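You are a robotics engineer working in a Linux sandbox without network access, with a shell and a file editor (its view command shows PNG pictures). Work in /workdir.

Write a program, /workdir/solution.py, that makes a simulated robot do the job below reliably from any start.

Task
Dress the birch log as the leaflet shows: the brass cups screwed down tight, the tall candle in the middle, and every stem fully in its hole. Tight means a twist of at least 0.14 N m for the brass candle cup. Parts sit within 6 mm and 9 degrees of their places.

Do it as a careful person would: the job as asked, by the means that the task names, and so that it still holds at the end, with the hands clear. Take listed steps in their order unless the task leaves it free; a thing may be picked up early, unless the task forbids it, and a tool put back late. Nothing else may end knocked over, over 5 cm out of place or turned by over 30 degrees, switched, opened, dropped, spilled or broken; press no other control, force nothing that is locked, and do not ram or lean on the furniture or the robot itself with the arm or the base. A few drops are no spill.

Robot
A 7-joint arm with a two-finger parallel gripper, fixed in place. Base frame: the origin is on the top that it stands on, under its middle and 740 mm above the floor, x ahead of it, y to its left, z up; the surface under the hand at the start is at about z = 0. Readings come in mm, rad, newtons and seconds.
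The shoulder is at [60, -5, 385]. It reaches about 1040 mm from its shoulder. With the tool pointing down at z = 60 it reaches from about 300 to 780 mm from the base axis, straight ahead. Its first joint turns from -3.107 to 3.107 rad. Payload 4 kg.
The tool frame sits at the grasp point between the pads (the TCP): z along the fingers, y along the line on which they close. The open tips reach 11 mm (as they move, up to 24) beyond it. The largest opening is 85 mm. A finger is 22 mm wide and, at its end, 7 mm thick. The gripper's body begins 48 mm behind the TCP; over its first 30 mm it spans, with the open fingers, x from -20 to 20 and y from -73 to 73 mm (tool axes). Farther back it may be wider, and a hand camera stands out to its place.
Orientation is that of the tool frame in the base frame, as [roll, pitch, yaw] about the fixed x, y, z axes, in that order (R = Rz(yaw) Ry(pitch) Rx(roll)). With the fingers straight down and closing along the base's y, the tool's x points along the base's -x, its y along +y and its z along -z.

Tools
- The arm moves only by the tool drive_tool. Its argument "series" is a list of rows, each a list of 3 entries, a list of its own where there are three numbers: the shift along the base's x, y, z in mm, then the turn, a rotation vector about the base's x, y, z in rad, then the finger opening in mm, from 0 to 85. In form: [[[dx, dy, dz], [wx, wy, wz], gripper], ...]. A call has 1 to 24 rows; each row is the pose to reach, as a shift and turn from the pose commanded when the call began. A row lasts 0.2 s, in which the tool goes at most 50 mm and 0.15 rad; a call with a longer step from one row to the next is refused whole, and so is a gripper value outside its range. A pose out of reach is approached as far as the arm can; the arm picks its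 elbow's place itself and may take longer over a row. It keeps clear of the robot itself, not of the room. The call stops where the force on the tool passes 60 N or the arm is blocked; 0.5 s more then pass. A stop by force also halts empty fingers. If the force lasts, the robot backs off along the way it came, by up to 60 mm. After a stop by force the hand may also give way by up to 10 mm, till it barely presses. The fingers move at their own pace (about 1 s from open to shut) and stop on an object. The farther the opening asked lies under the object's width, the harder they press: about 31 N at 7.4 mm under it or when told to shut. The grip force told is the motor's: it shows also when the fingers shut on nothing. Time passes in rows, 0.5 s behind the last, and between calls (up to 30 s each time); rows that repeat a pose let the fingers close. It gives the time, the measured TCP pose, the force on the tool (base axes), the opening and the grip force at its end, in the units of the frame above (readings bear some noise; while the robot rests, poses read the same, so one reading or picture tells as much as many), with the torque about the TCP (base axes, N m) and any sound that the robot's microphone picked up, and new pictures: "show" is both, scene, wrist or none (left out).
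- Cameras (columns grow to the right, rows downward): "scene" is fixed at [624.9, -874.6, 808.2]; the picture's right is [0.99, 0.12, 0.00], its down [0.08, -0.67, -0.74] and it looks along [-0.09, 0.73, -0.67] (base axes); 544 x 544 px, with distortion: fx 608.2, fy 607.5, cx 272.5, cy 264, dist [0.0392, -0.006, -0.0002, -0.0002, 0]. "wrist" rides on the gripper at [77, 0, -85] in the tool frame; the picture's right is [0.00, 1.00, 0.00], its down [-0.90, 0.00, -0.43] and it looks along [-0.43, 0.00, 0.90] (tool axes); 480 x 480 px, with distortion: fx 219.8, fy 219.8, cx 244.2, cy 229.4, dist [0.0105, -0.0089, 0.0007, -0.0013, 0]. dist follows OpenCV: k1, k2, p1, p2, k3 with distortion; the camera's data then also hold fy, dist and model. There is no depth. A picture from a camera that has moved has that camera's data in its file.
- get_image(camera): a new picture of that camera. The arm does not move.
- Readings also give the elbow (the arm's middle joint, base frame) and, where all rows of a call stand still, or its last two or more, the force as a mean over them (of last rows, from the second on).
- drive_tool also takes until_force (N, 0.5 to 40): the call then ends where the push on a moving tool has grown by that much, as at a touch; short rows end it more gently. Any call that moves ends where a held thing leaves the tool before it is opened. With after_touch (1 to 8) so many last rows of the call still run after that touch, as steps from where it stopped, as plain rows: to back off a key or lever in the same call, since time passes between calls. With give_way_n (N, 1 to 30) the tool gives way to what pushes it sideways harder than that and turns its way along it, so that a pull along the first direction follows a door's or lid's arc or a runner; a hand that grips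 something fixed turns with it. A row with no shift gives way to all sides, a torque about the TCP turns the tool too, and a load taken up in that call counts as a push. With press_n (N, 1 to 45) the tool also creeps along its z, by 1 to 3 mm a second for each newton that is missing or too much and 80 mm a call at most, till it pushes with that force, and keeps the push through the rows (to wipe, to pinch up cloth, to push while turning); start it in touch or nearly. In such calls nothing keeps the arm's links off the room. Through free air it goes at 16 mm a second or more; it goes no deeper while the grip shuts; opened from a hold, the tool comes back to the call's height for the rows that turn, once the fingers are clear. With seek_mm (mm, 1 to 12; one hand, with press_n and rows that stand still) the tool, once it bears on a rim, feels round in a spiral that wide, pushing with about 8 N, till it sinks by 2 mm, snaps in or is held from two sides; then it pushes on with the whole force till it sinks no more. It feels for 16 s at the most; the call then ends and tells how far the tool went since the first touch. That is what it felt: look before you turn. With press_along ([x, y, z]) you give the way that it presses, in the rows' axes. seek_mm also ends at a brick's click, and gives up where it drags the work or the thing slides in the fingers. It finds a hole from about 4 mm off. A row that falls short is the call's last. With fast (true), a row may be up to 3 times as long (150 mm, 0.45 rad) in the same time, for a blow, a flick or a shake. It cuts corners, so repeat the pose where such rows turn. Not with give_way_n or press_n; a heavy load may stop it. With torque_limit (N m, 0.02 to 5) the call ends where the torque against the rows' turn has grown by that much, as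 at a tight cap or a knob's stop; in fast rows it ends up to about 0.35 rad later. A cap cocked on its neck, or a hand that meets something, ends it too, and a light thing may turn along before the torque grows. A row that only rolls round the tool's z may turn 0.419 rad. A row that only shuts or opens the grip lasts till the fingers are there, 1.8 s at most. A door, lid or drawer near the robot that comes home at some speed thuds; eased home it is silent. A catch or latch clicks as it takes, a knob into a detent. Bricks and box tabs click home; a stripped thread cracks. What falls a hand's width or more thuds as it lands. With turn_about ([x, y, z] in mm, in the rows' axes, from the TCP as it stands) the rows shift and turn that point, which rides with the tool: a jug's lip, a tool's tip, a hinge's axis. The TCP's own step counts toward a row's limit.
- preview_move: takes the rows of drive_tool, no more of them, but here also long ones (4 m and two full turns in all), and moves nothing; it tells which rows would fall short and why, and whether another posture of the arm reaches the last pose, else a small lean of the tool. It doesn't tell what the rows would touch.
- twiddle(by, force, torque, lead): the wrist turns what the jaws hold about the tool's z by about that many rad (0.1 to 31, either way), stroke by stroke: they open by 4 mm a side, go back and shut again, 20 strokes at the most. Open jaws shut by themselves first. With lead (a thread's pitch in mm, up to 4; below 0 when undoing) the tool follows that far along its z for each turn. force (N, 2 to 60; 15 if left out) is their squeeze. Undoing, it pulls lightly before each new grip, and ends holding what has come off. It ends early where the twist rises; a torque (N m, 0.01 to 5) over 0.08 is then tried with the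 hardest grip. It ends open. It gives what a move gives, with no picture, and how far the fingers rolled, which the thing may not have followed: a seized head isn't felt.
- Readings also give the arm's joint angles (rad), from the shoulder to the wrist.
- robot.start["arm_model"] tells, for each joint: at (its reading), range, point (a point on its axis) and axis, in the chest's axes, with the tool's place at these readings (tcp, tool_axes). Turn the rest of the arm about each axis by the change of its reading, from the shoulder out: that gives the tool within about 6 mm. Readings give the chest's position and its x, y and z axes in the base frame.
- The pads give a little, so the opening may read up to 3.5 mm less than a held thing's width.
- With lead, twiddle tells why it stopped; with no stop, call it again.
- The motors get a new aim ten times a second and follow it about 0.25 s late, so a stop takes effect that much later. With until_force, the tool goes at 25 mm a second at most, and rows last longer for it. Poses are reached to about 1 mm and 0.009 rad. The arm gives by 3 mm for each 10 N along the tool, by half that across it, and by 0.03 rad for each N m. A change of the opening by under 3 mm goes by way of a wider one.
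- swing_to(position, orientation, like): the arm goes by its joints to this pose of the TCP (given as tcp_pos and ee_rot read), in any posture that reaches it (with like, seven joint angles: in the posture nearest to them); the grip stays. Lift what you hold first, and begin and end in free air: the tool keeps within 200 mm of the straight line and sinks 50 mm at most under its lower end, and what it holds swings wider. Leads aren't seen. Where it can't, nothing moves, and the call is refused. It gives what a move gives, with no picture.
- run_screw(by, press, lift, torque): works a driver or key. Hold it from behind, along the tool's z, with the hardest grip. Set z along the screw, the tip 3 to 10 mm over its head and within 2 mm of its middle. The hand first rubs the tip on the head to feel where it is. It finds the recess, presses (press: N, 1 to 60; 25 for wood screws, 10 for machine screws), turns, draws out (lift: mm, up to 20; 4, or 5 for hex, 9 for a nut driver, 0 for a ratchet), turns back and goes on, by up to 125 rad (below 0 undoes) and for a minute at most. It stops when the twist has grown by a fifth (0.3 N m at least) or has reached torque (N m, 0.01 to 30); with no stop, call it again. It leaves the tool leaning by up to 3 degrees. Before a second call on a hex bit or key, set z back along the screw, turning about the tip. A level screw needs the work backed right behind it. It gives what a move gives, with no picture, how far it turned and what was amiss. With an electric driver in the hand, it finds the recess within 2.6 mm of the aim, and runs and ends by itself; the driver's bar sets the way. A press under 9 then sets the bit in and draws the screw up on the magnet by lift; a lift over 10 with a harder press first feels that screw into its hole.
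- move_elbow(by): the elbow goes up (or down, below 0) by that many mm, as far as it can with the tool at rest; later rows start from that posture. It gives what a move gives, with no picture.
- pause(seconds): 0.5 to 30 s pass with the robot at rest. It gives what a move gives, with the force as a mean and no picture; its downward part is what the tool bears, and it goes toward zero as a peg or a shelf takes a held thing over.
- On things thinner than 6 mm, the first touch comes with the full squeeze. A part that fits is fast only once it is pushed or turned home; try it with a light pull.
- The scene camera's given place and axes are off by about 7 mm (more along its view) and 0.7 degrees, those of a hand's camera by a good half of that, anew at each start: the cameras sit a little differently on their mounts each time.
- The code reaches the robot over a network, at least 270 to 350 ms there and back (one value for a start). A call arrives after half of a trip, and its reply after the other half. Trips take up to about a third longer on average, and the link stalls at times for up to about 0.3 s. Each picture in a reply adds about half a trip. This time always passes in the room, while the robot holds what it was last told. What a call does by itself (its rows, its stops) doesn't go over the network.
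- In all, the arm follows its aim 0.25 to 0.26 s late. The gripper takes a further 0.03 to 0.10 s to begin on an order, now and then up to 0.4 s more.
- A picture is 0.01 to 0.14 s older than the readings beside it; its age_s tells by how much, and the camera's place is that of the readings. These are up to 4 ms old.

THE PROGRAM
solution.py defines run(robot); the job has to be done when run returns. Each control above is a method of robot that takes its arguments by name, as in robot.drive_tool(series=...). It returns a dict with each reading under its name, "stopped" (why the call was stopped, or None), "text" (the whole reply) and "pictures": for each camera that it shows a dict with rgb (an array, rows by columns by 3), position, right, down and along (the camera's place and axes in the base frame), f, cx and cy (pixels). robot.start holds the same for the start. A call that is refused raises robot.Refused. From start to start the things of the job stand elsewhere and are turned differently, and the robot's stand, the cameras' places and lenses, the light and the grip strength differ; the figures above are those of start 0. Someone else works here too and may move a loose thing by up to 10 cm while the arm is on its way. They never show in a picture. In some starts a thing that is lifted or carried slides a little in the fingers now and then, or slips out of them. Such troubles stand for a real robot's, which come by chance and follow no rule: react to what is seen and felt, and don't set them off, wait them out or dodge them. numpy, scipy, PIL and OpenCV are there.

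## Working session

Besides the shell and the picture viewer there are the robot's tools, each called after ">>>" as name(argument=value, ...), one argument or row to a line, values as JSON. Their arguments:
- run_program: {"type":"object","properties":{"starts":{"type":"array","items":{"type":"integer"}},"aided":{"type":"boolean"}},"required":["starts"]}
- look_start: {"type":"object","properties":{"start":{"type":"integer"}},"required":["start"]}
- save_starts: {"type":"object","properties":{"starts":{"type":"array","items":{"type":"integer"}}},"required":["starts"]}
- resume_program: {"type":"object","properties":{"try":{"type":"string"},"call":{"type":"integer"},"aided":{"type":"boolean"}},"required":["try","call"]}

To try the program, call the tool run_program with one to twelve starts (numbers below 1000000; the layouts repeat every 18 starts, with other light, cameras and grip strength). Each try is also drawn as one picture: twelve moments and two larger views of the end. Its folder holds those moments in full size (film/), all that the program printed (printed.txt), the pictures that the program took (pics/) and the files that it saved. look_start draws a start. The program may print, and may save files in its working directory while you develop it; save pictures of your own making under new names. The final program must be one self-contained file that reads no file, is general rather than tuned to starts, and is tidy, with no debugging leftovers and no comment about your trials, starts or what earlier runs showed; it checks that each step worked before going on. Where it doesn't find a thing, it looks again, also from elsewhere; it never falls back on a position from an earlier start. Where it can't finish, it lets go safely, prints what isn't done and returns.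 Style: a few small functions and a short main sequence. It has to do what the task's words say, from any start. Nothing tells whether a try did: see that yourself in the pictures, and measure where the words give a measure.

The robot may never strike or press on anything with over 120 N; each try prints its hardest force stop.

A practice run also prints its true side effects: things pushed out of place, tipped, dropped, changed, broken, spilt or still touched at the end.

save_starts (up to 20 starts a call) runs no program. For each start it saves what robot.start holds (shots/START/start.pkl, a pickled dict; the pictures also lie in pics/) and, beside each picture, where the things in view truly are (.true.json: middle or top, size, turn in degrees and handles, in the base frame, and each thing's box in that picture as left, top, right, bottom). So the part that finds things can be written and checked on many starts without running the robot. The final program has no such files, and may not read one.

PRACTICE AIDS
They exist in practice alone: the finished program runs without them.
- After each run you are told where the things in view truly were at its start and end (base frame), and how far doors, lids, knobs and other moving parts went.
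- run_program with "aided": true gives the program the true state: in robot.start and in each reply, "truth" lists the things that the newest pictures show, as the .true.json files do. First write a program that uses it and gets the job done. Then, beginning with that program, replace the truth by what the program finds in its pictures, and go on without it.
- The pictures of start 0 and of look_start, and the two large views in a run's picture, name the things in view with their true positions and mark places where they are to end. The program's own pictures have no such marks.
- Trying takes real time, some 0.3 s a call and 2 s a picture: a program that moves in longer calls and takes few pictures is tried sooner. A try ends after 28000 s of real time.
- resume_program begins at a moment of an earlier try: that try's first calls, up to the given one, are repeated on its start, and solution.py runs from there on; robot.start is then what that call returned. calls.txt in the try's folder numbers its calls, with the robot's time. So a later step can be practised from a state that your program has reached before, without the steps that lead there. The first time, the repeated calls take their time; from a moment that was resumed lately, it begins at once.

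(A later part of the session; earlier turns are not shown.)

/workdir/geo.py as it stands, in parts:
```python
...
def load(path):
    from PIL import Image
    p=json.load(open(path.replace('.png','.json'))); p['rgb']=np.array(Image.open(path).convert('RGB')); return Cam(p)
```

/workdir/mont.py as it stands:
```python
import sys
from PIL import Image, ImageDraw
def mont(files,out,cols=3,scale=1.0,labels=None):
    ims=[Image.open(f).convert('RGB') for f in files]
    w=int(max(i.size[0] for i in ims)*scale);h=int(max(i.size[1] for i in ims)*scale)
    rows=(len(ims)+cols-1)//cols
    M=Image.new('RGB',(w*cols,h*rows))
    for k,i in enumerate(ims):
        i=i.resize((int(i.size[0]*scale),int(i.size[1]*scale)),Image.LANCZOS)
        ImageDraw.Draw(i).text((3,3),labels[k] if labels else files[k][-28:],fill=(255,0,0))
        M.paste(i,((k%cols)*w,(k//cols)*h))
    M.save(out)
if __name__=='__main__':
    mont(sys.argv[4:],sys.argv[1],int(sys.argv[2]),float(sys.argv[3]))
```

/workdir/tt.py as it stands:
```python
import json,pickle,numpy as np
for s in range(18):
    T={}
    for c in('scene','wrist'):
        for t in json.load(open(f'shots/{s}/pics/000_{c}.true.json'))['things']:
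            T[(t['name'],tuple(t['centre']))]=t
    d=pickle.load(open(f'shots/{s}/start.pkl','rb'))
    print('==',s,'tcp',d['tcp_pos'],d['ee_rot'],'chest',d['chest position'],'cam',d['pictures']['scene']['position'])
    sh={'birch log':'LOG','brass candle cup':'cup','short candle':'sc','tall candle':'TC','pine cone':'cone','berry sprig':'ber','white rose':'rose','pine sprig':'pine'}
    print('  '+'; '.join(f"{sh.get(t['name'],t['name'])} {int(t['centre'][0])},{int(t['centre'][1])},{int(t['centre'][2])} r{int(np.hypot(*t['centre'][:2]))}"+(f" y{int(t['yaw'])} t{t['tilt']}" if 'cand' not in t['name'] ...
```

>>> run_program(
  starts=[0],
)

```text
start 0: the program ran to its end; ended at 34 s after 17 calls; force stops 0; side effects: none; picture: runs/003_start0/film.png
truly, at the start (base frame, mm): birch log middle [411.0, 23.0, 43.0], turned -45.0 degrees; short candle middle [311.0, 278.0, 53.0], turned -27.0 degrees; tall candle middle [262.0, 303.0, 73.0], turned -27.0 degrees; short candle middle [360.0, 252.0, 53.0], turned -27.0 degrees; pine cone middle [389.0, -121.0, 22.0], turned -133.0 degrees; berry sprig middle [617.0, -411.0, 13.0], turned -66.0 degrees; pine cone middle [588.0, -46.0, 22.0], turned 168.0 degrees; white rose middle [785.0, -402.0, 15.0], turned -65.0 degrees; pine sprig middle [523.0, -332.0, 24.0], turned 110.0 degrees; berry sprig middle [563.0, 38.0, 13.0], turned -86.0 degrees; pine sprig middle [646.0, -48.0, 29.0], turned -167.0 degrees; pine sprig middle [265.0, -197.0, 24.0], turned -41.0 degrees; pine sprig middle [788.0, -148.0, 24.0], turned 61.0 degrees; brass candle cup middle [322.0, -73.0, 17.0], turned 141.0 degrees; brass candle cup middle [168.0, 257.0, 17.0], turned -88.0 degrees; brass candle cup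 middle [227.0, 377.0, 17.0], turned -111.0 degrees
truly, at the end (base frame, mm): birch log middle [411.0, 23.0, 43.0], turned -45.0 degrees; short candle middle [311.0, 278.0, 53.0], turned -27.0 degrees; tall candle middle [262.0, 303.0, 73.0], turned -27.0 degrees; short candle middle [360.0, 252.0, 53.0], turned -27.0 degrees; pine cone middle [389.0, -121.0, 22.0], turned -133.0 degrees; berry sprig middle [617.0, -411.0, 13.0], turned -66.0 degrees; pine cone middle [588.0, -46.0, 22.0], turned 168.0 degrees; white rose middle [785.0, -402.0, 15.0], turned -65.0 degrees; pine sprig middle [523.0, -332.0, 24.0], turned 110.0 degrees; berry sprig middle [563.0, 38.0, 13.0], turned -86.0 degrees; pine sprig middle [646.0, -48.0, 29.0], turned -167.0 degrees; pine sprig middle [265.0, -197.0, 24.0], turned -41.0 degrees; pine sprig middle [788.0, -148.0, 24.0], turned 61.0 degrees; brass candle cup middle [322.0, -73.0, 17.0], turned 141.0 degrees; brass candle cup middle [168.0, 257.0, 17.0], turned -88.0 degrees; brass candle cup middle [227.0, 377.0, 17.0], turned -111.0 degrees
lbow: [359.0, -252.7, 546.1] | joints allow a turn about the tool's z of: [6.283, -1.222] | chest position: [0.1, -0.0, 384.8] | chest axes: [[1.0, 0.0, 0.0], [0.0, 1.0, 0.0], [0.0, 0.0, 1.0]]
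[357. 124. 145.] t: 25.7 | tcp_pos: [355.9, 125.1, 144.9] | ee_rot: [3.142, -0.445, -2.358] | force: [-0.5, -0.1, 0.2] | wrist_torque: [0.01, -0.02, -0.04] | finger_gap: 85.3 | gripper_force: 0.1 | joint angles: [-0.199, 1.388, -1.452, 1.827, 1.098, 1.717, 2.323] | elbow: [464.9, -94.3, 468.3] | joints allow a turn about the tool's z of: [6.283, -0.873] | chest position: [0.1, -0.0, 384.8] | chest axes: [[1.0, 0.0001, 0.0], [-0.0001, 1.0, 0.0], [0.0, 0.0, 1.0]]
[434.  46. 145.] t: 27.5 | tcp_pos: [433.1, 46.4, 146.1] | ee_rot: [3.14, -0.443, -2.355] | force: [-0.8, -0.3, 0.8] | wrist_torque: [-0.01, -0.01, 0.0] | finger_gap: 85.3 | gripper_force: 0.1 | joint angles: [-0.367, 1.349, -1.386, 1.681, 1.159, 1.759, 2.656] | elbow: [437.7, -154.1, 484.9] | joints allow a turn about the tool's z of: [6.283, -0.524] | chest position: [0.1, -0.0, 384.8] | chest axes: [[1.0, -0.0001, 0.0], [0.0001, 1.0, 0.0], [0.0, 0.0, 1.0]]
[512. -31. 145.] t: 29.5 | tcp_pos: [512.9, -31.4, 145.2] | ee_rot: [-3.142, -0.443, -2.356] | force: [-0.1, 0.2, -0.3] | wrist_torque: [0.02, -0.02, 0.02] | finger_gap: 85.3 | gripper_force: 0.0 | joint angles: [-0.452, 1.367, -1.351, 1.435, 1.267, 1.824, 2.986] | elbow: [423.5, -189.8, 476.1] | joints allow a turn about the tool's z of: [6.283, 0.0] | chest position: [0.1, -0.0, 384.8] | chest axes: [[1.0, 0.0, 0.0], [0.0, 1.0, 0.0], [0.0, 0.0, 1.0]]
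[463. -38. 147.] t: 31.5 | tcp_pos: [462.6, -37.4, 147.0] | ee_rot: [-3.138, 0.066, -2.351] | force: [-0.3, -0.1, -0.5] | wrist_torque: [-0.02, -0.03, -0.01] | finger_gap: 85.3 | gripper_force: 0.0 | joint angles: [-0.906, 1.372, -1.578, 2.005, 1.41, 1.431, 2.836] | elbow: [305.2, -331.9, 473.8] | joints allow a turn about the tool's z of: [6.283, -0.175] | chest position: [0.1, -0.0, 384.8] | chest axes: [[1.0, -0.0001, 0.0], [0.0001, 1.0, 0.0], [0.0, 0.0, 1.0]]
[350.  75. 147.] t: 33.5 | tcp_pos: [349.9, 75.1, 147.7] | ee_rot: [3.14, 0.075, -2.354] | force: [0.2, 0.6, 0.4] | wrist_torque: [0.0, 0.0, -0.02] | finger_gap: 85.3 | gripper_force: 0.2 | joint angles: [-0.637, 1.295, -1.595, 2.356, 1.415, 1.347, 2.213] | elbow: [377.8, -248.0, 506.5] | joints allow a turn about the tool's z of: [6.283, -0.873] | chest position: [0.1, -0.0, 384.8] | chest axes: [[1.0, 0.0, 0.0], [0.0, 1.0, 0.0], [0.0, 0.0, 1.0]]
```

```bash
cd /workdir; ls runs/003_start0 runs/003_start0/pics; cat runs/003_start0/calls.txt | cut -c1-200 | head -5; python3 mont.py v/a.png 2 1.7 runs/003_start0/pics/00{1,2,3,4}_wrist.png;python3 mont.py v/b.png 2 1.7 runs/003_start0/pics/0{06,08,10,11}_wrist.png
```

```text
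runs/003_start0:
calls.txt
film
film.png
pics
printed.txt
solution.py

runs/003_start0/pics:
000_scene.json
000_scene.png
000_wrist.json
000_wrist.png
001_wrist.json
001_wrist.png
002_wrist.json
002_wrist.png
003_wrist.json
003_wrist.png
005_wrist.json
005_wrist.png
006_wrist.json
006_wrist.png
007_wrist.json
007_wrist.png
009_wrist.json
009_wrist.png
010_wrist.json
010_wrist.png
011_wrist.json
011_wrist.png
012_wrist.json
012_wrist.png
014_wrist.json
014_wrist.png
015_scene.json
015_scene.png
015_wrist.json
015_wrist.png
016_wrist.json
016_wrist.png
017_wrist.json
017_wrist.png
018_wrist.json
018_wrist.png
020_wrist.json
020_wrist.png
021_wrist.json
021_wrist.png
1 2.3 s drive_tool
2 4.3 s drive_tool
3 6.1 s drive_tool
4 7.7 s drive_tool
5 10.0 s drive_toolTraceback (most recent call last):
  File "/workdir/mont.py", line 14, in <module>
    mont(sys.argv[4:],sys.argv[1],int(sys.argv[2]),float(sys.argv[3]))
    ~~~~^^^^^^^^^^^^^^^^^^^^^^^^^^^^^^^^^^^^^^^^^^^^^^^^^^^^^^^^^^^^^^
  File "/workdir/mont.py", line 4, in mont
    ims=[Image.open(f).convert('RGB') for f in files]
         ~~~~~~~~~~^^^
    fp = builtins.open(filename, "rb")
FileNotFoundError: [Errno 2] No such file or directory: 'runs/003_start0/pics/004_wrist.png'
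Traceback (most recent call last):
  File "/workdir/mont.py", line 14, in <module>
    mont(sys.argv[4:],sys.argv[1],int(sys.argv[2]),float(sys.argv[3]))
    ~~~~^^^^^^^^^^^^^^^^^^^^^^^^^^^^^^^^^^^^^^^^^^^^^^^^^^^^^^^^^^^^^^
  File "/workdir/mont.py", line 4, in mont
    ims=[Image.open(f).convert('RGB') for f in files]
         ~~~~~~~~~~^^^
FileNotFoundError: [Errno 2] No such file or directory: 'runs/003_start0/pics/008_wrist.png'
```

View /workdir/v/a.png

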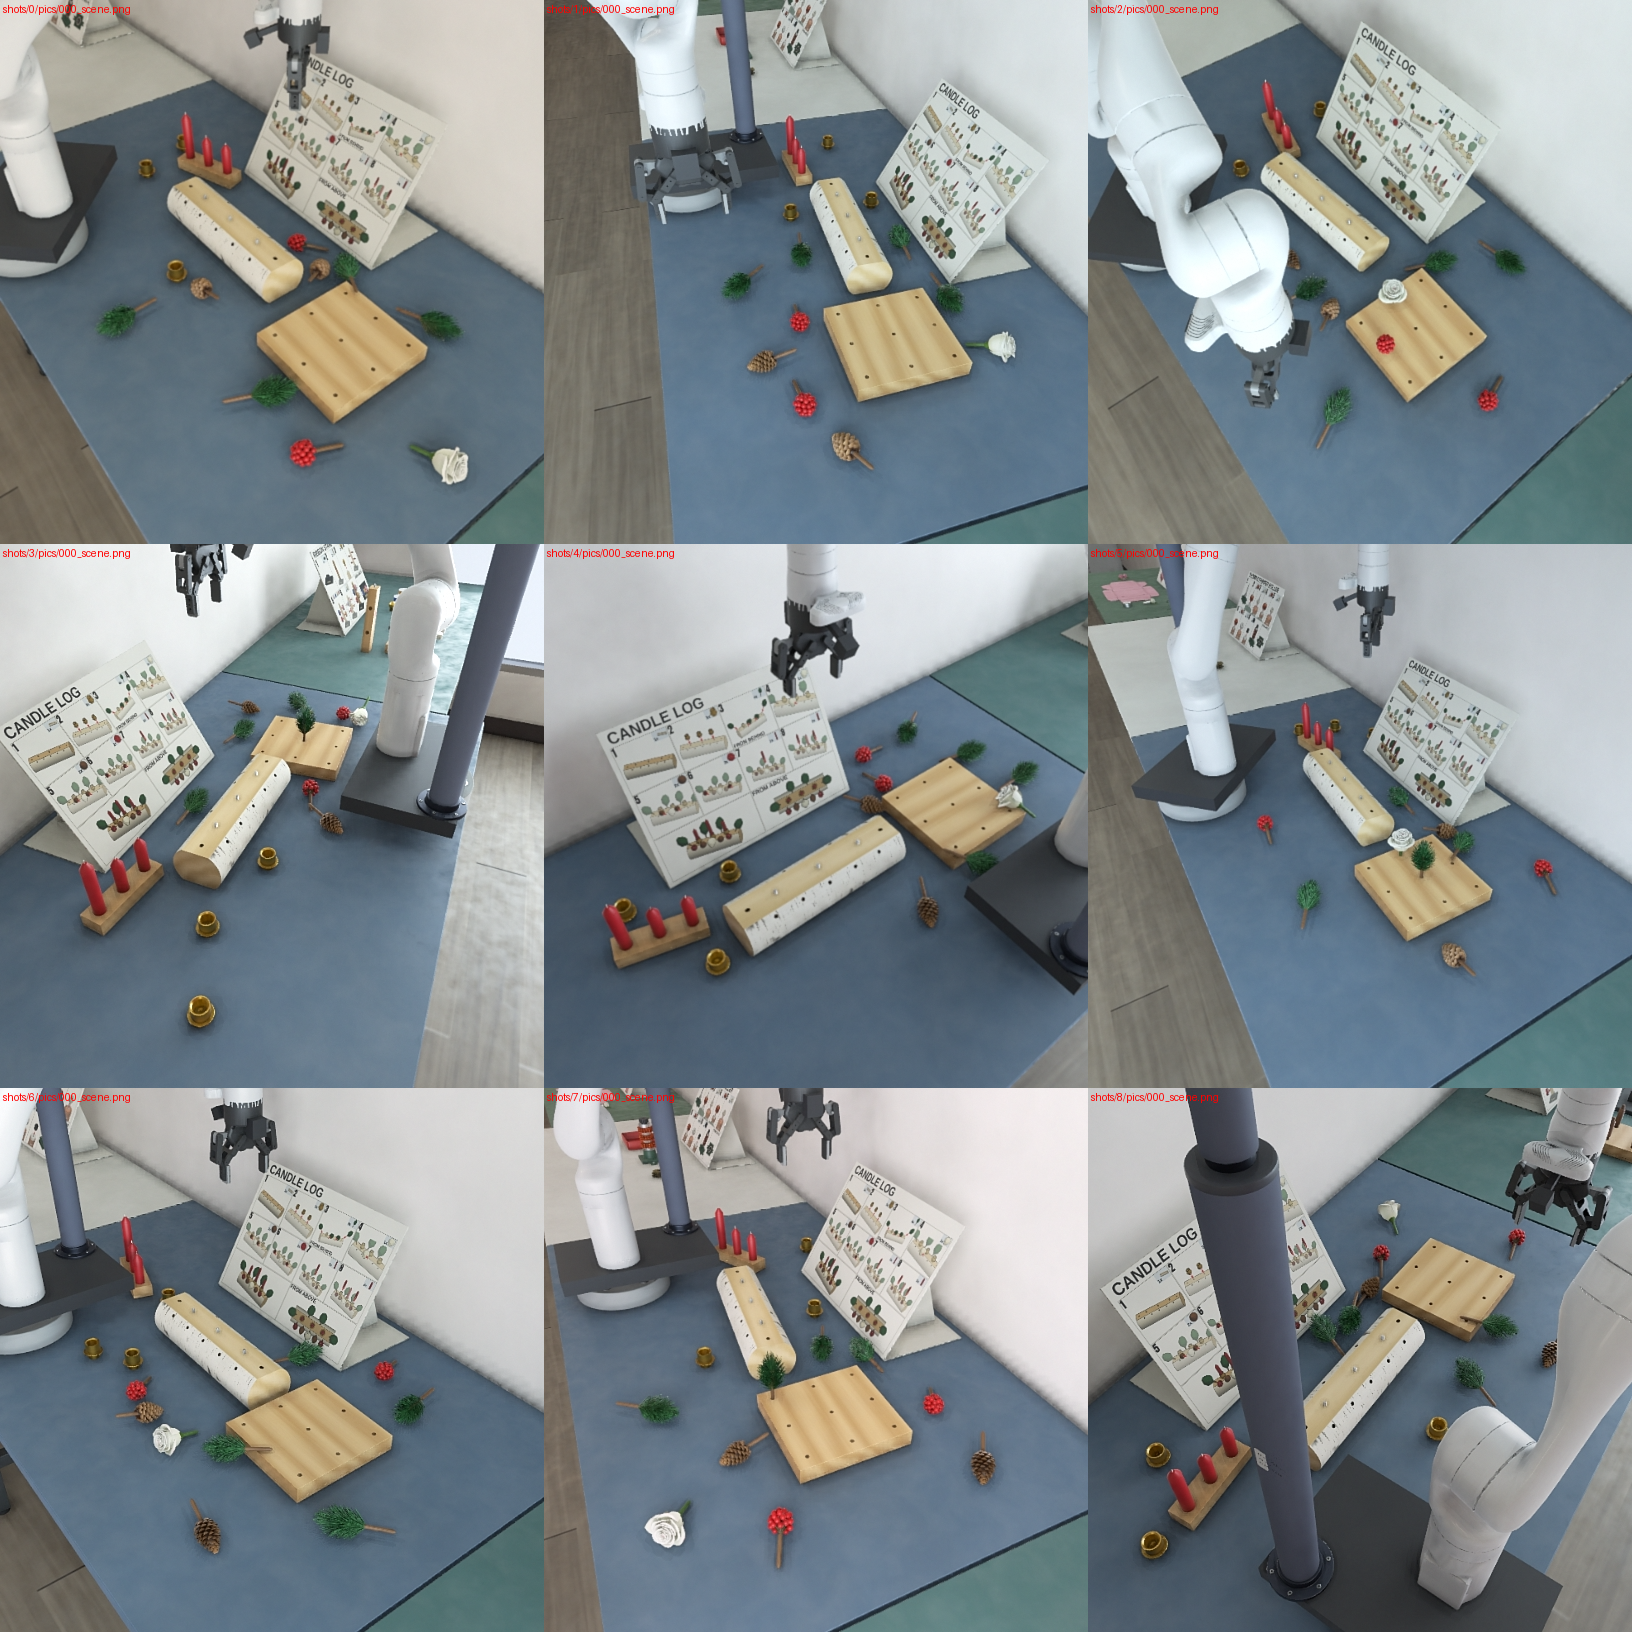

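```bash
cd /workdir; python3 - <<'E'
from PIL import Image
M=Image.new('RGB',(1600,1200))
for k,n in enumerate(['002','006','010','012']):
    i=Image.open(f'runs/003_start0/pics/{n}_wrist.png').rotate(180).crop((80,120,400,360)).resize((800,600),Image.LANCZOS)
    M.paste(i,((k%2)*800,(k//2)*600))
M.save('v/c.png')
E
```

```text
(no output)
```

View /workdir/v/c.png

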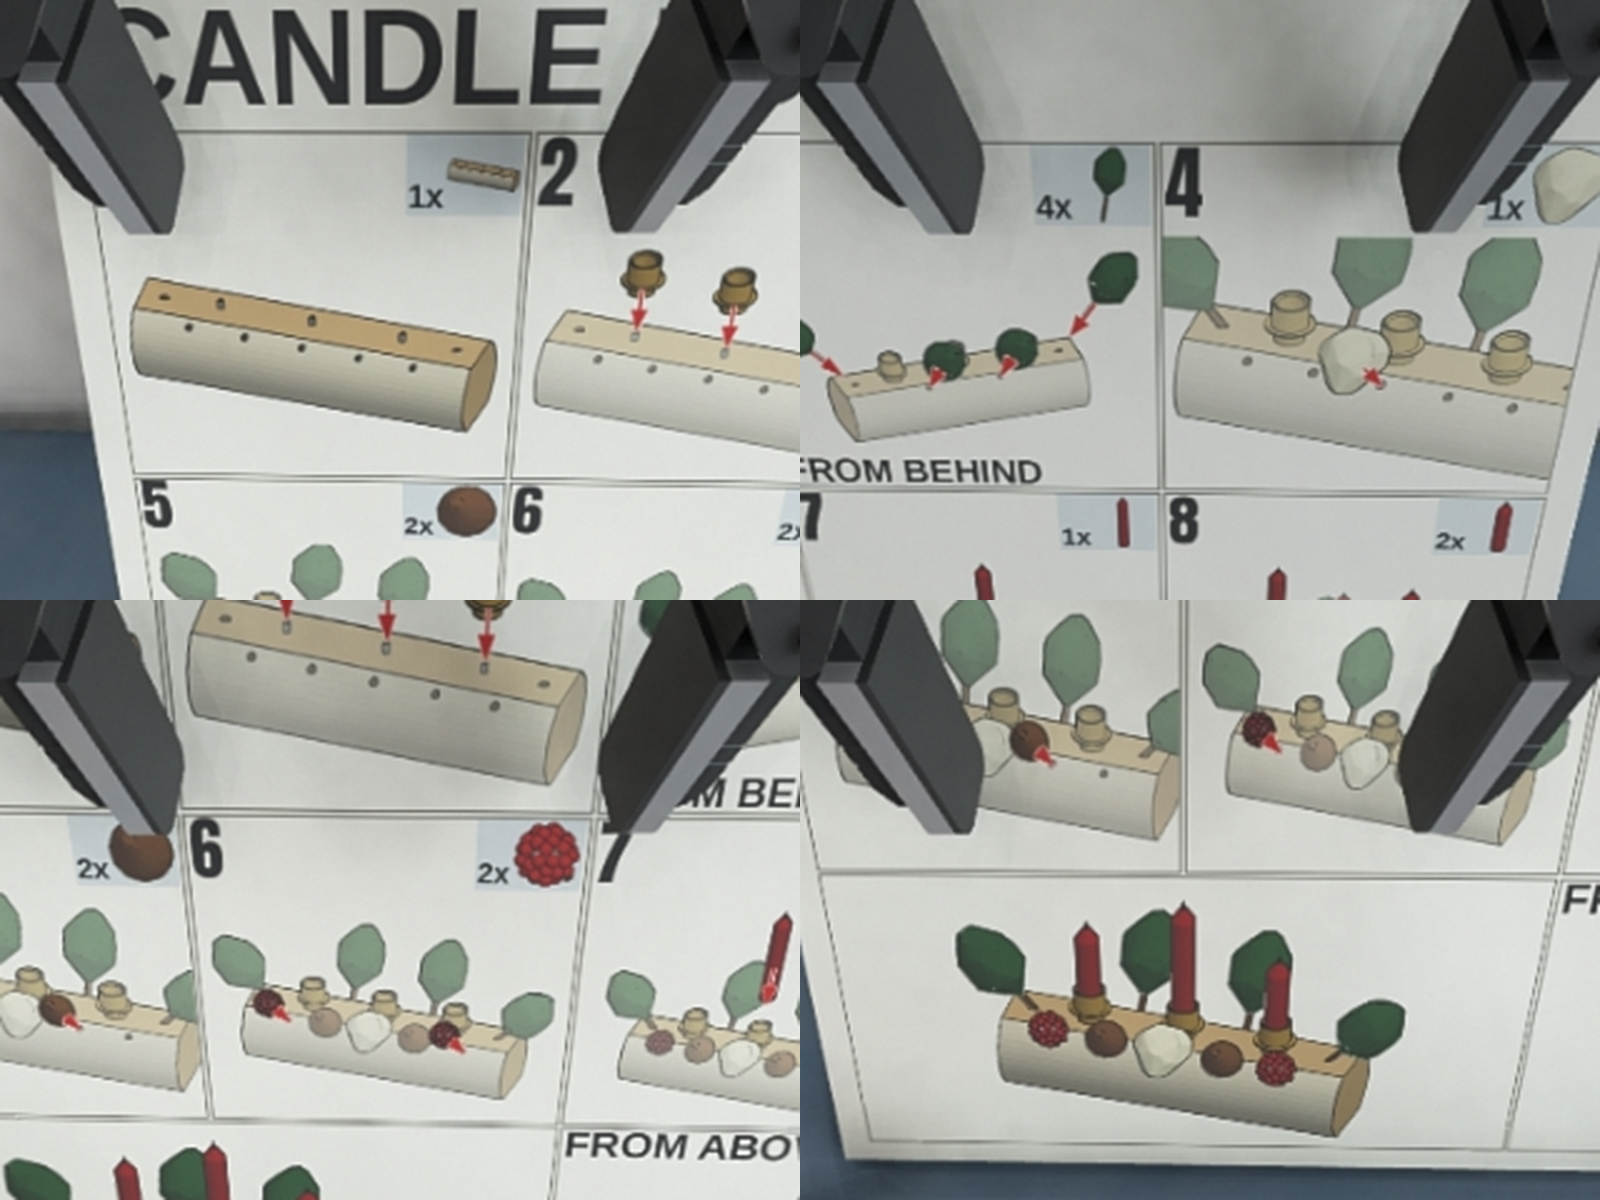

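```bash
cd /workdir; python3 - <<'E'
from PIL import Image
M=Image.new('RGB',(1600,1400))
for k,n in enumerate(['014','005']):
    i=Image.open(f'runs/003_start0/pics/{n}_wrist.png').rotate(180).crop((80,120,400,360)).resize((800,600),Image.LANCZOS)
    M.paste(i,((k%2)*800,(k//2)*600))
for k,n in enumerate(['017','020']):
    i=Image.open(f'runs/003_start0/pics/{n}_wrist.png').resize((800,800),Image.LANCZOS)
    M.paste(i,((k%2)*800,600))
M.save('v/c.png')
E
```

```text
(no output)
```

View /workdir/v/c.png

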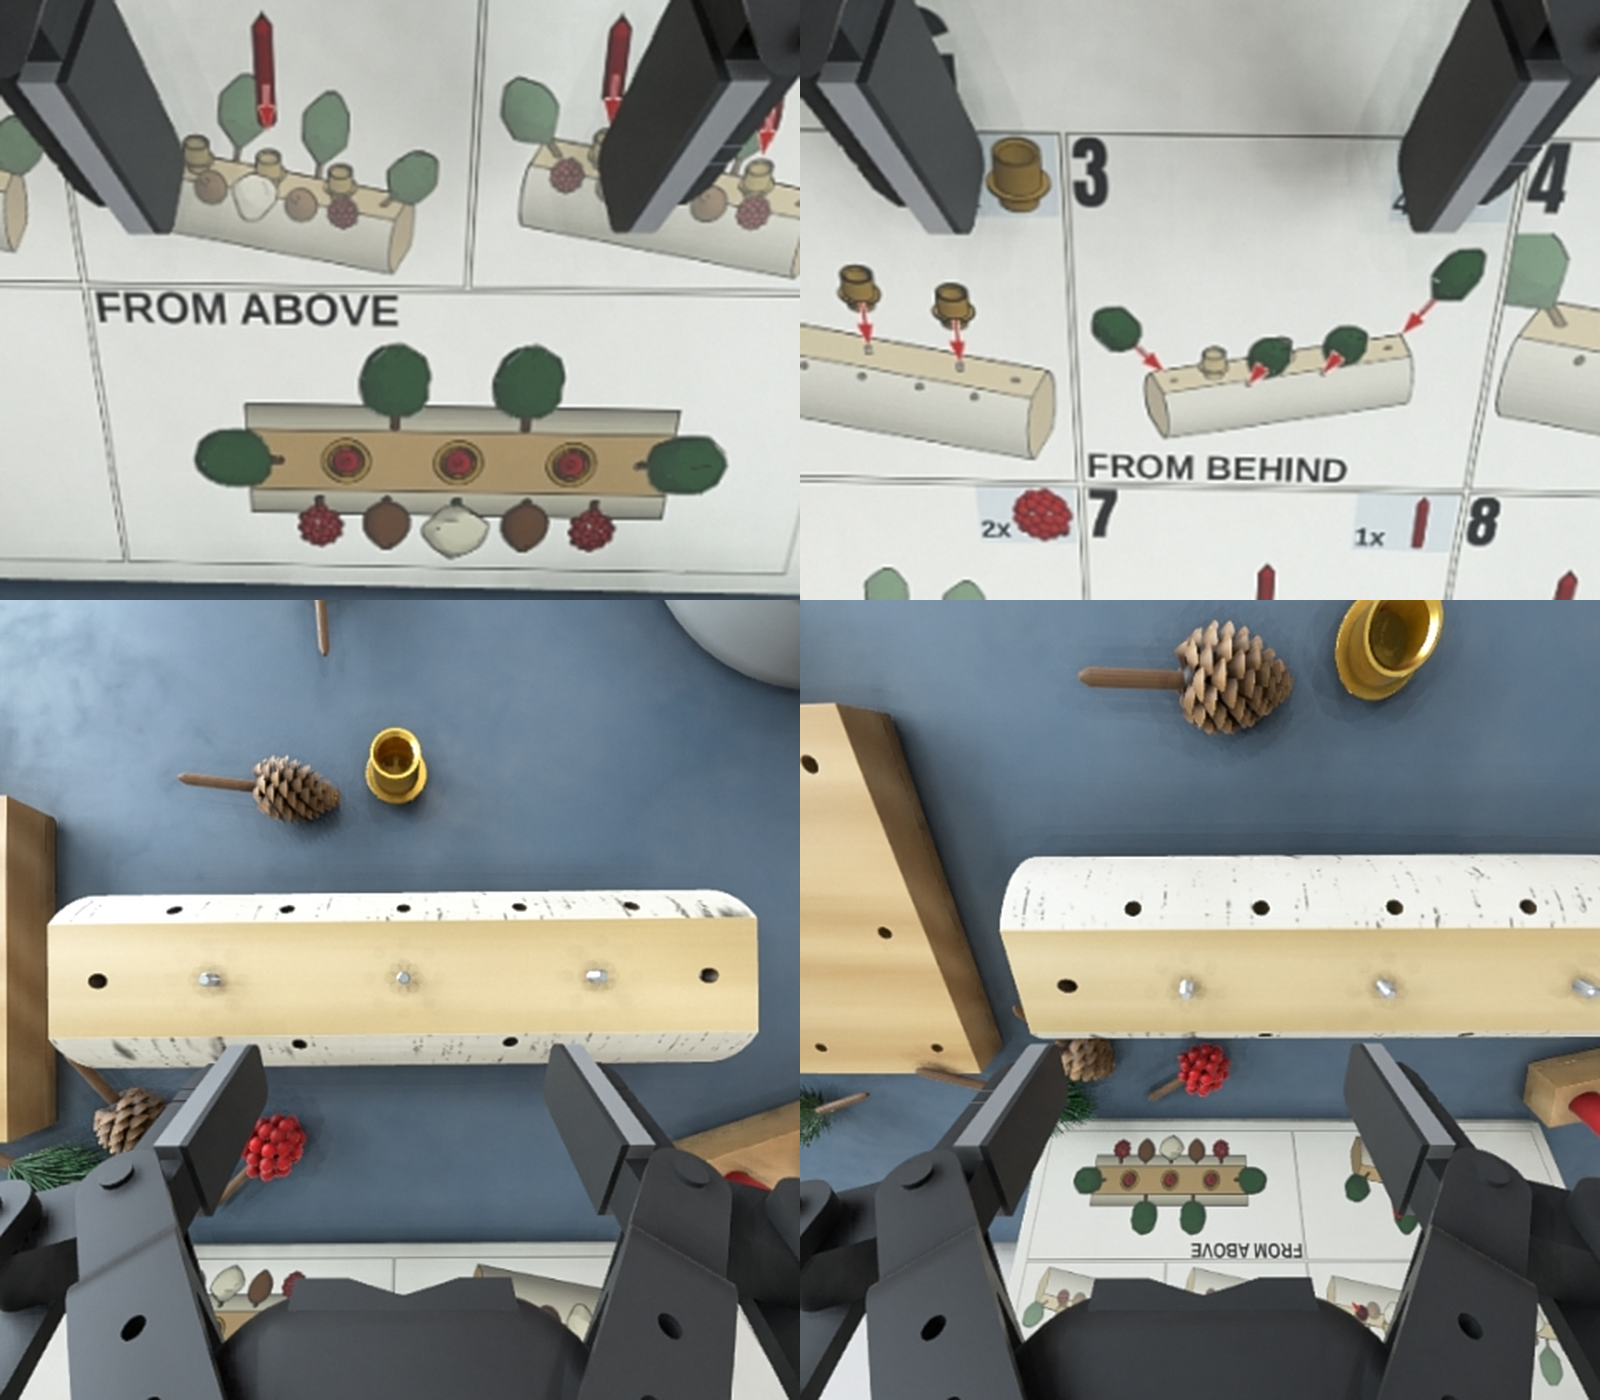

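View /workdir/runs/003_start0/film.png

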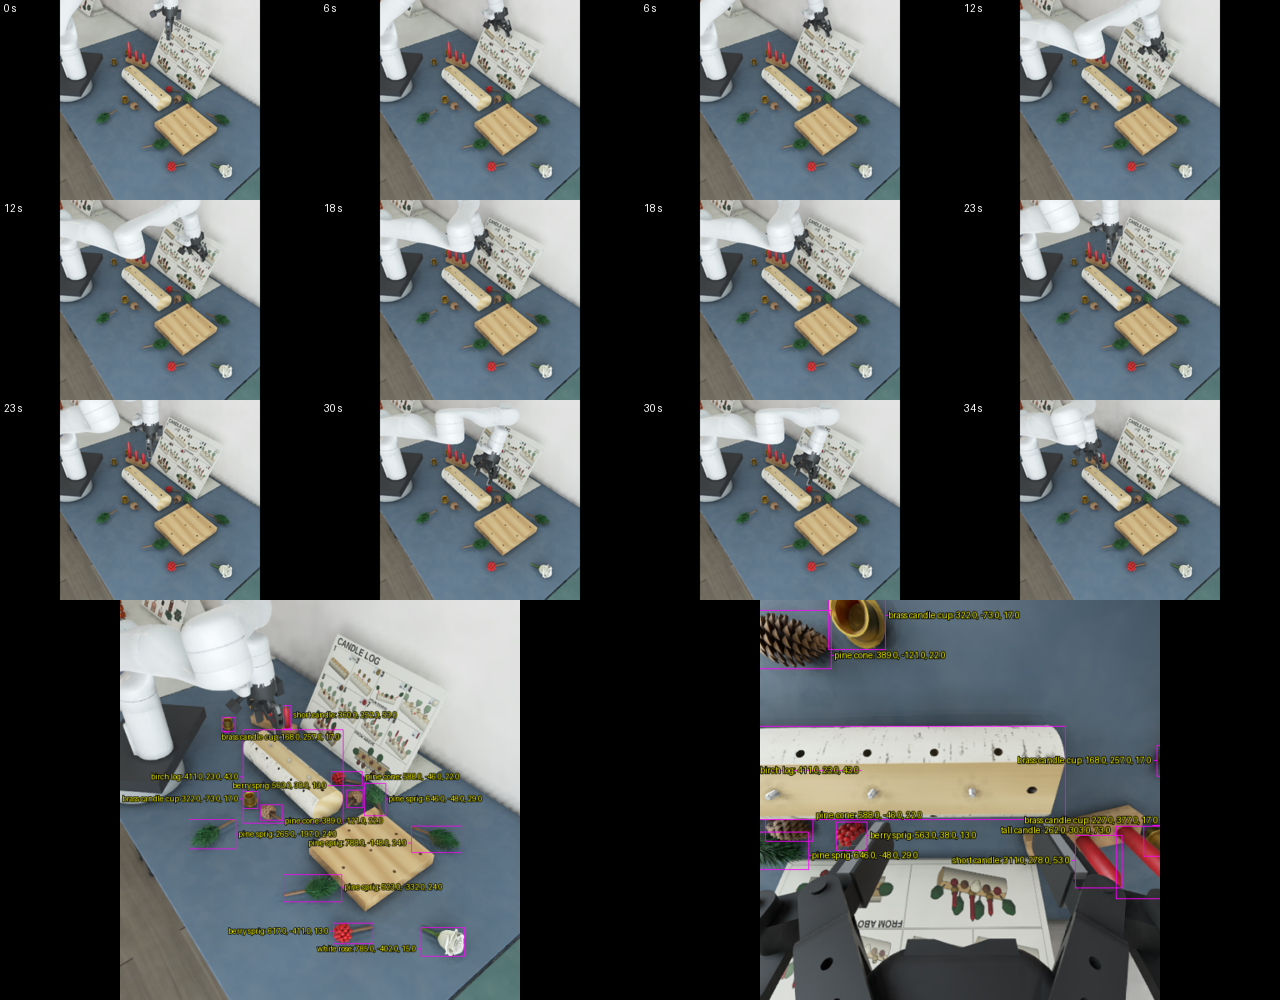

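```bash
cd /workdir; ls runs/003_start0/film; python3 -c "
from PIL import Image
import glob
for f in sorted(glob.glob('runs/003_start0/film/*'))[-3:]: print(f,Image.open(f).size)"; grep -h -o '{"name": "sprig holder[^}]*}' shots/*/pics/*.true.json | head -20; cat shots/*/pics/*.true.json | grep -o '"[a-z_]*":' | sort | uniq -c; cat shots/*/pics/*.true.json | grep -o '"name": "[^"]*"' | sort | uniq -c; cut -c1-420 runs/003_start0/printed.txt | head -5
```

```text
00_0s.png
01_6s.png
02_6s.png
03_12s.png
04_12s.png
05_18s.png
06_18s.png
07_23s.png
08_23s.png
09_30s.png
10_30s.png
11_34s.png
runs/003_start0/film/09_30s.png (640, 400)
runs/003_start0/film/10_30s.png (640, 400)
runs/003_start0/film/11_34s.png (640, 400)
{"name": "sprig holder", "centre": [605.0, -251.0, 16.0], "size": [196.0, 204.0, 32.0], "yaw": -45.0, "tilt": 0, "foot_top_z": [0.0, 32.0], "box": [227, 178, 349, 258]}
{"name": "sprig holder", "centre": [605.0, -251.0, 16.0], "size": [196.0, 204.0, 32.0], "yaw": -45.0, "tilt": 0, "foot_top_z": [0.0, 32.0], "box": [149, 130, 328, 297]}
{"name": "sprig holder", "centre": [605.0, -180.0, 16.0], "size": [196.0, 204.0, 32.0], "yaw": -45.0, "tilt": 0, "foot_top_z": [0.0, 32.0], "box": [258, 268, 399, 402]}
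{"name": "sprig holder", "centre": [605.0, -180.0, 16.0], "size": [196.0, 204.0, 32.0], "yaw": -45.0, "tilt": 0, "foot_top_z": [0.0, 32.0], "box": [265, 212, 409, 335]}
    490 "box":
    576 "centre":
    576 "foot_top_z":
    576 "name":
    576 "size":
     36 "things":
    576 "tilt":
     36 "time_s":
    576 "yaw":
     72 "name": "berry sprig"
     36 "name": "birch log"
    104 "name": "brass candle cup"
     72 "name": "pine cone"
    144 "name": "pine sprig"
     72 "name": "short candle"
      4 "name": "sprig holder"
     36 "name": "tall candle"
     36 "name": "white rose"
[603. 220. 229.] t: 2.3 | tcp_pos: [602.2, 218.8, 228.8] | ee_rot: [-3.136, 0.314, -2.337] | force: [0.0, 0.4, -0.3] | wrist_torque: [-0.01, -0.01, 0.02] | finger_gap: 85.3 | gripper_force: 0.1 | joint angles: [-0.222, 0.869, -0.951, 1.58, 0.827, 0.794, 2.986] | elbow: [368.2, -76.7, 663.4] | joints allow a turn about the tool's z of: [6.283, -0.175] | chest position: [0.1, -0.0, 384.8] | chest axes: [[1.0, 0.0, 0.0]
[524. 311. 245.] t: 4.3 | tcp_pos: [524.1, 313.0, 245.6] | ee_rot: [3.136, 0.314, -2.335] | force: [-0.7, 0.6, 0.2] | wrist_torque: [-0.02, -0.02, -0.03] | finger_gap: 85.3 | gripper_force: 0.1 | joint angles: [-0.028, 0.791, -0.97, 1.674, 0.874, 0.787, 2.693] | elbow: [354.9, -16.8, 683.5] | joints allow a turn about the tool's z of: [6.283, -0.524] | chest position: [0.1, -0.0, 384.8] | chest axes: [[1.0, 0.0001, 0
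[582. 256. 245.] t: 6.1 | tcp_pos: [582.7, 253.9, 245.8] | ee_rot: [-3.138, 0.316, -2.33] | force: [-0.2, 0.0, -0.3] | wrist_torque: [0.0, 0.0, -0.05] | finger_gap: 85.3 | gripper_force: 0.1 | joint angles: [-0.173, 0.852, -1.004, 1.585, 0.859, 0.838, 2.892] | elbow: [369.7, -59.0, 663.8] | joints allow a turn about the tool's z of: [6.283, -0.349] | chest position: [0.1, -0.0, 384.8] | chest axes: [[1.0, -0.0001, 0.
[640. 201. 245.] t: 7.7 | tcp_pos: [639.7, 201.3, 245.0] | ee_rot: [-3.138, 0.316, -2.33] | force: [-0.2, -0.5, 0.7] | wrist_torque: [-0.03, 0.0, 0.01] | finger_gap: 85.3 | gripper_force: 0.2 | joint angles: [-0.283, 0.963, -1.089, 1.438, 0.902, 0.949, 3.049] | elbow: [385.7, -105.7, 629.5] | joints allow a turn about the tool's z of: [6.283, -0.175] | chest position: [0.1, -0.0, 384.8] | chest axes: [[1.0, -0.0001, 
[697. 146. 245.] t: 10.0 | tcp_pos: [696.9, 145.9, 246.1] | ee_rot: [3.138, 0.309, -2.341] | force: [-0.4, -0.3, 0.0] | wrist_torque: [-0.01, -0.07, 0.02] | finger_gap: 85.3 | gripper_force: 0.1 | joint angles: [-0.367, 1.389, -1.74, 1.227, 1.477, 1.482, 3.056] | elbow: [439.8, -162.0, 468.3] | joints allow a turn about the tool's z of: [6.283, 0.0] | chest position: [0.1, -0.0, 384.8] | chest axes: [[1.0, 0.0, 0.0],
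```

```bash
cd /workdir
python3 - <<'E'
import pickle,numpy as np
for s in range(18):
    d=pickle.load(open(f'shots/{s}/start.pkl','rb')); m=d['arm_model']; w=d['pictures']['wrist']
    print(s,m['point'][0],w['f'],w['cx'],w['cy'],w['dist'],w['rgb'].shape, np.round(d['joint angles'],1))
E
cat > ex0.py <<'E'
import numpy as np, pickle
from scipy.spatial.transform import Rotation as Rot
CAMP=np.array([77,0,-85.]); CAMR=np.array([[0,1,0],[-.9029,0,-.43],[-.43,0,.9029]])
def unit(v): v=np.array(v,float); return v/np.linalg.norm(v)
def frame(z,x):
    z=unit(z); x=unit(np.array(x,float)-z*(z@np.array(x,float))); return np.array([x,np.cross(z,x),z]).T
class A:
    def __init__(s,r): s.r=r; s.up(r.start); s.g=85 if r.start['finger_gap']>80 else 0; s.log=[]
    def up(s,o): s.o=o; s.p=np.array(o['tcp_pos']); s.R=Rot.from_euler('xyz',o['ee_rot']).as_matrix(); return o
    def say(s,tag=''):
        o=s.o; print(tag,'t',o['t'],'p',o['tcp_pos'],'F',o['force'],'T',o['wrist_torque'],'gap',o['finger_gap'],o['gripper_force'],'q',np.round(o['joint angles'],2).tolist(),o['stopped'])
    def keep(s):
        s.log.append(s.o); pickle.dump(s.log,open('log.pkl','wb'))
    def go(s,p,R=None,show='none',step=40,hold=1,**kw):
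        R=s.R if R is None else R
        d=np.array(p)-s.p; w=Rot.from_matrix(R@s.R.T).as_rotvec()
        n=int(max(np.linalg.norm(d)/step,np.linalg.norm(w)/.13))+1
        if n+hold>24:
            s.go(s.p+d/2,Rot.from_rotvec(w/2).as_matrix()@s.R,step=step,**kw)
            return s.o if s.o['stopped'] else s.go(p,R,show,step,hold,**kw)
        o=s.up(s.r.drive_tool(series=[[list(d*k/n),list(w*k/n),s.g] for k in list(range(1,n+1))+[n]*hold],show=show,**kw))
        s.say('go err %.1f'%np.linalg.norm(s.p-p))
        if show!='none': s.keep()
        return o
    def grip(s,g,show='none'):
        s.g=g; s.up(s.r.drive_tool(series=[[[0,0,0],[0,0,0],g]]*2,show=show)); s.say('grip')
        if show!='none': s.keep()
    def swing(s,p,R,like=None):
        kw={} if like is None else {'like':list(like)}
        try: s.up(s.r.swing_to(position=[float(v) for v in p],orientation=Rot.from_matrix(R).as_euler('xyz').tolist(),**kw)); s.say('swing err %.1f'%np.linalg.norm(s.p-p)); return True
        except s.r.Refused as e: print('refused',e); return False
    def pic(s,c='wrist'):
        s.up(s.r.drive_tool(series=[[[0,0,0],[0,0,0],s.g]],show=c)); s.keep()
    def look(s,t,along,down,dist,swing=False):
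        a=unit(along);d=unit(np.array(down,float)-a*(a@np.array(down,float)))
        R=np.array([np.cross(d,a),d,a]).T@CAMR; p=np.array(t)-a*dist-R@CAMP
        if swing:
            if s.swing(p,R): s.pic()
        else: s.go(p,R,'wrist')
E
cat ex0.py > solution.py; cat >> solution.py <<'E'
def run(robot):
    a=A(robot); sc=robot.start['pictures']['scene']
    c=sc['position']+520*sc['along']-110*sc['down']*-1
    z=sc['down']
    a.go([524,0,380])
    for g in (85,7):
        a.grip(g)
        for x in (sc['right'],-sc['along']):
            if a.swing(c,frame(z,x)): a.pic('both')
    a.grip(85)
    a.swing([420,-50,330],frame([0,0,-1],[1,0,0]))
    a.pic('both')
    L=np.array([411,23,85.]);u=np.array([.7071,-.7071,0]);v=np.array([.7071,.7071,0]);Z=np.array([0,0,1.])
    a.look(L,-Z,-v,230)
    for k in(-70,70): a.look(L+k*u-Z*8+v*30,-Z-v*.6,-v,170)
    a.look(L+140*u,-Z-u*.7,-v,170)
    a.look(L,-Z,-u,200)
    a.look(L-140*u,-Z+u*.7,-v,170)
    a.look(L,-Z,-v,230)
    a.look(L-v*30,-Z+v*.9,-v,175)
    a.look(L-v*30,-Z+v*.9+u*.5,-v,175)
    a.go([420,-100,250],frame([0,0,-1],[1,0,0]))
    a.look([322,-73,17],[-1,.3,-.7],-Z,160)
    a.look([389,-121,22],-Z,[-1,0,0],160)
    a.look([523,-332,24],-Z,[-1,0,0],160)
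    a.look([617,-411,13],-Z,[-1,1,0],160)
    a.look([770,-402,13],[.3,0,-1],[-1,0,0],160)
    a.go([420,-100,300],frame([0,0,-1],[1,0,0]))
    a.look([100,0,100],[-.8,0,-1],[-1,0,0],400)
    a.go([380,100,300],frame([0,0,-1],[1,0,0]))
    a.look([311,278,40],[.4,1,-1.3],[0,-1,0],230)
E
```

```text
0 [60.0, 0.0, -128.3] 219.8 244.2 229.4 [ 0.0105 -0.0089  0.0007 -0.0013  0.    ] (480, 480, 3) [-0.1  0.7 -0.7  1.5  0.4  1.1  2.4]
1 [60.0, 0.0, -128.3] 219.8 244.2 229.4 [ 0.0105 -0.0089  0.0007 -0.0013  0.    ] (480, 480, 3) [-0.6  0.7 -1.   1.5  0.6  1.2  2.6]
2 [60.0, 0.0, -128.3] 219.8 244.2 229.4 [ 0.0105 -0.0089  0.0007 -0.0013  0.    ] (480, 480, 3) [-0.8  0.5  0.1  1.5 -0.   1.1 -2.3]
3 [60.0, 0.0, -128.3] 219.8 244.2 229.4 [ 0.0105 -0.0089  0.0007 -0.0013  0.    ] (480, 480, 3) [-0.4  0.4 -0.8  1.6  0.3  1.3  2.6]
4 [60.0, 0.0, -128.3] 219.8 244.2 229.4 [ 0.0105 -0.0089  0.0007 -0.0013  0.    ] (480, 480, 3) [ 0.3  0.6 -0.4  1.5  0.2  1.2  2.4]
5 [60.0, 0.0, -128.3] 219.8 244.2 229.4 [ 0.0105 -0.0089  0.0007 -0.0013  0.    ] (480, 480, 3) [ 0.7  0.4 -0.1  1.6  0.1  1.1  2.3]
6 [60.0, 0.0, -128.3] 219.8 244.2 229.4 [ 0.0105 -0.0089  0.0007 -0.0013  0.    ] (480, 480, 3) [ 1.2  0.5 -0.1  1.6  0.1  1.1  1.8]
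7 [60.0, 0.0, -128.3] 219.8 244.2 229.4 [ 0.0105 -0.0089  0.0007 -0.0013  0.    ] (480, 480, 3) [ 1.   0.3 -0.1  1.6  0.   1.2  2. ]
8 [60.0, 0.0, -128.3] 219.8 244.2 229.4 [ 0.0105 -0.0089  0.0007 -0.0013  0.    ] (480, 480, 3) [-0.3  0.6 -0.9  1.5  0.5  1.2  2.5]
9 [60.0, 0.0, -128.3] 219.8 244.2 229.4 [ 0.0105 -0.0089  0.0007 -0.0013  0.    ] (480, 480, 3) [-0.5  0.7 -1.3  1.5  0.7  1.4  2.3]
10 [60.0, 0.0, -128.3] 219.8 244.2 229.4 [ 0.0105 -0.0089  0.0007 -0.0013  0.    ] (480, 480, 3) [-0.5  0.5  0.3  1.4 -0.1  1.3 -2.4]
11 [60.0, 0.0, -128.3] 219.8 244.2 229.4 [ 0.0105 -0.0089  0.0007 -0.0013  0.    ] (480, 480, 3) [-0.1  0.5  0.6  1.4 -0.3  1.4 -2.4]
12 [60.0, 0.0, -128.3] 219.8 244.2 229.4 [ 0.0105 -0.0089  0.0007 -0.0013  0.    ] (480, 480, 3) [ 0.1  0.6  0.7  1.6 -0.4  1.2 -2.4]
13 [60.0, 0.0, -128.3] 219.8 244.2 229.4 [ 0.0105 -0.0089  0.0007 -0.0013  0.    ] (480, 480, 3) [-0.4  0.5 -0.9  1.6  0.4  1.3  2.6]
14 [60.0, 0.0, -128.3] 219.8 244.2 229.4 [ 0.0105 -0.0089  0.0007 -0.0013  0.    ] (480, 480, 3) [-0.2  0.7  0.5  1.4 -0.3  1.1 -2.4]
15 [60.0, 0.0, -128.3] 219.8 244.2 229.4 [ 0.0105 -0.0089  0.0007 -0.0013  0.    ] (480, 480, 3) [-0.1  0.7 -0.8  1.5  0.5  1.1  2.4]
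16 [60.0, 0.0, -128.3] 219.8 244.2 229.4 [ 0.0105 -0.0089  0.0007 -0.0013  0.    ] (480, 480, 3) [ 0.9  0.3 -0.1  1.6  0.   1.2  2.2]
17 [60.0, 0.0, -128.3] 219.8 244.2 229.4 [ 0.0105 -0.0089  0.0007 -0.0013  0.    ] (480, 480, 3) [-0.8  0.5  0.1  1.7 -0.   1.  -2.2]
```

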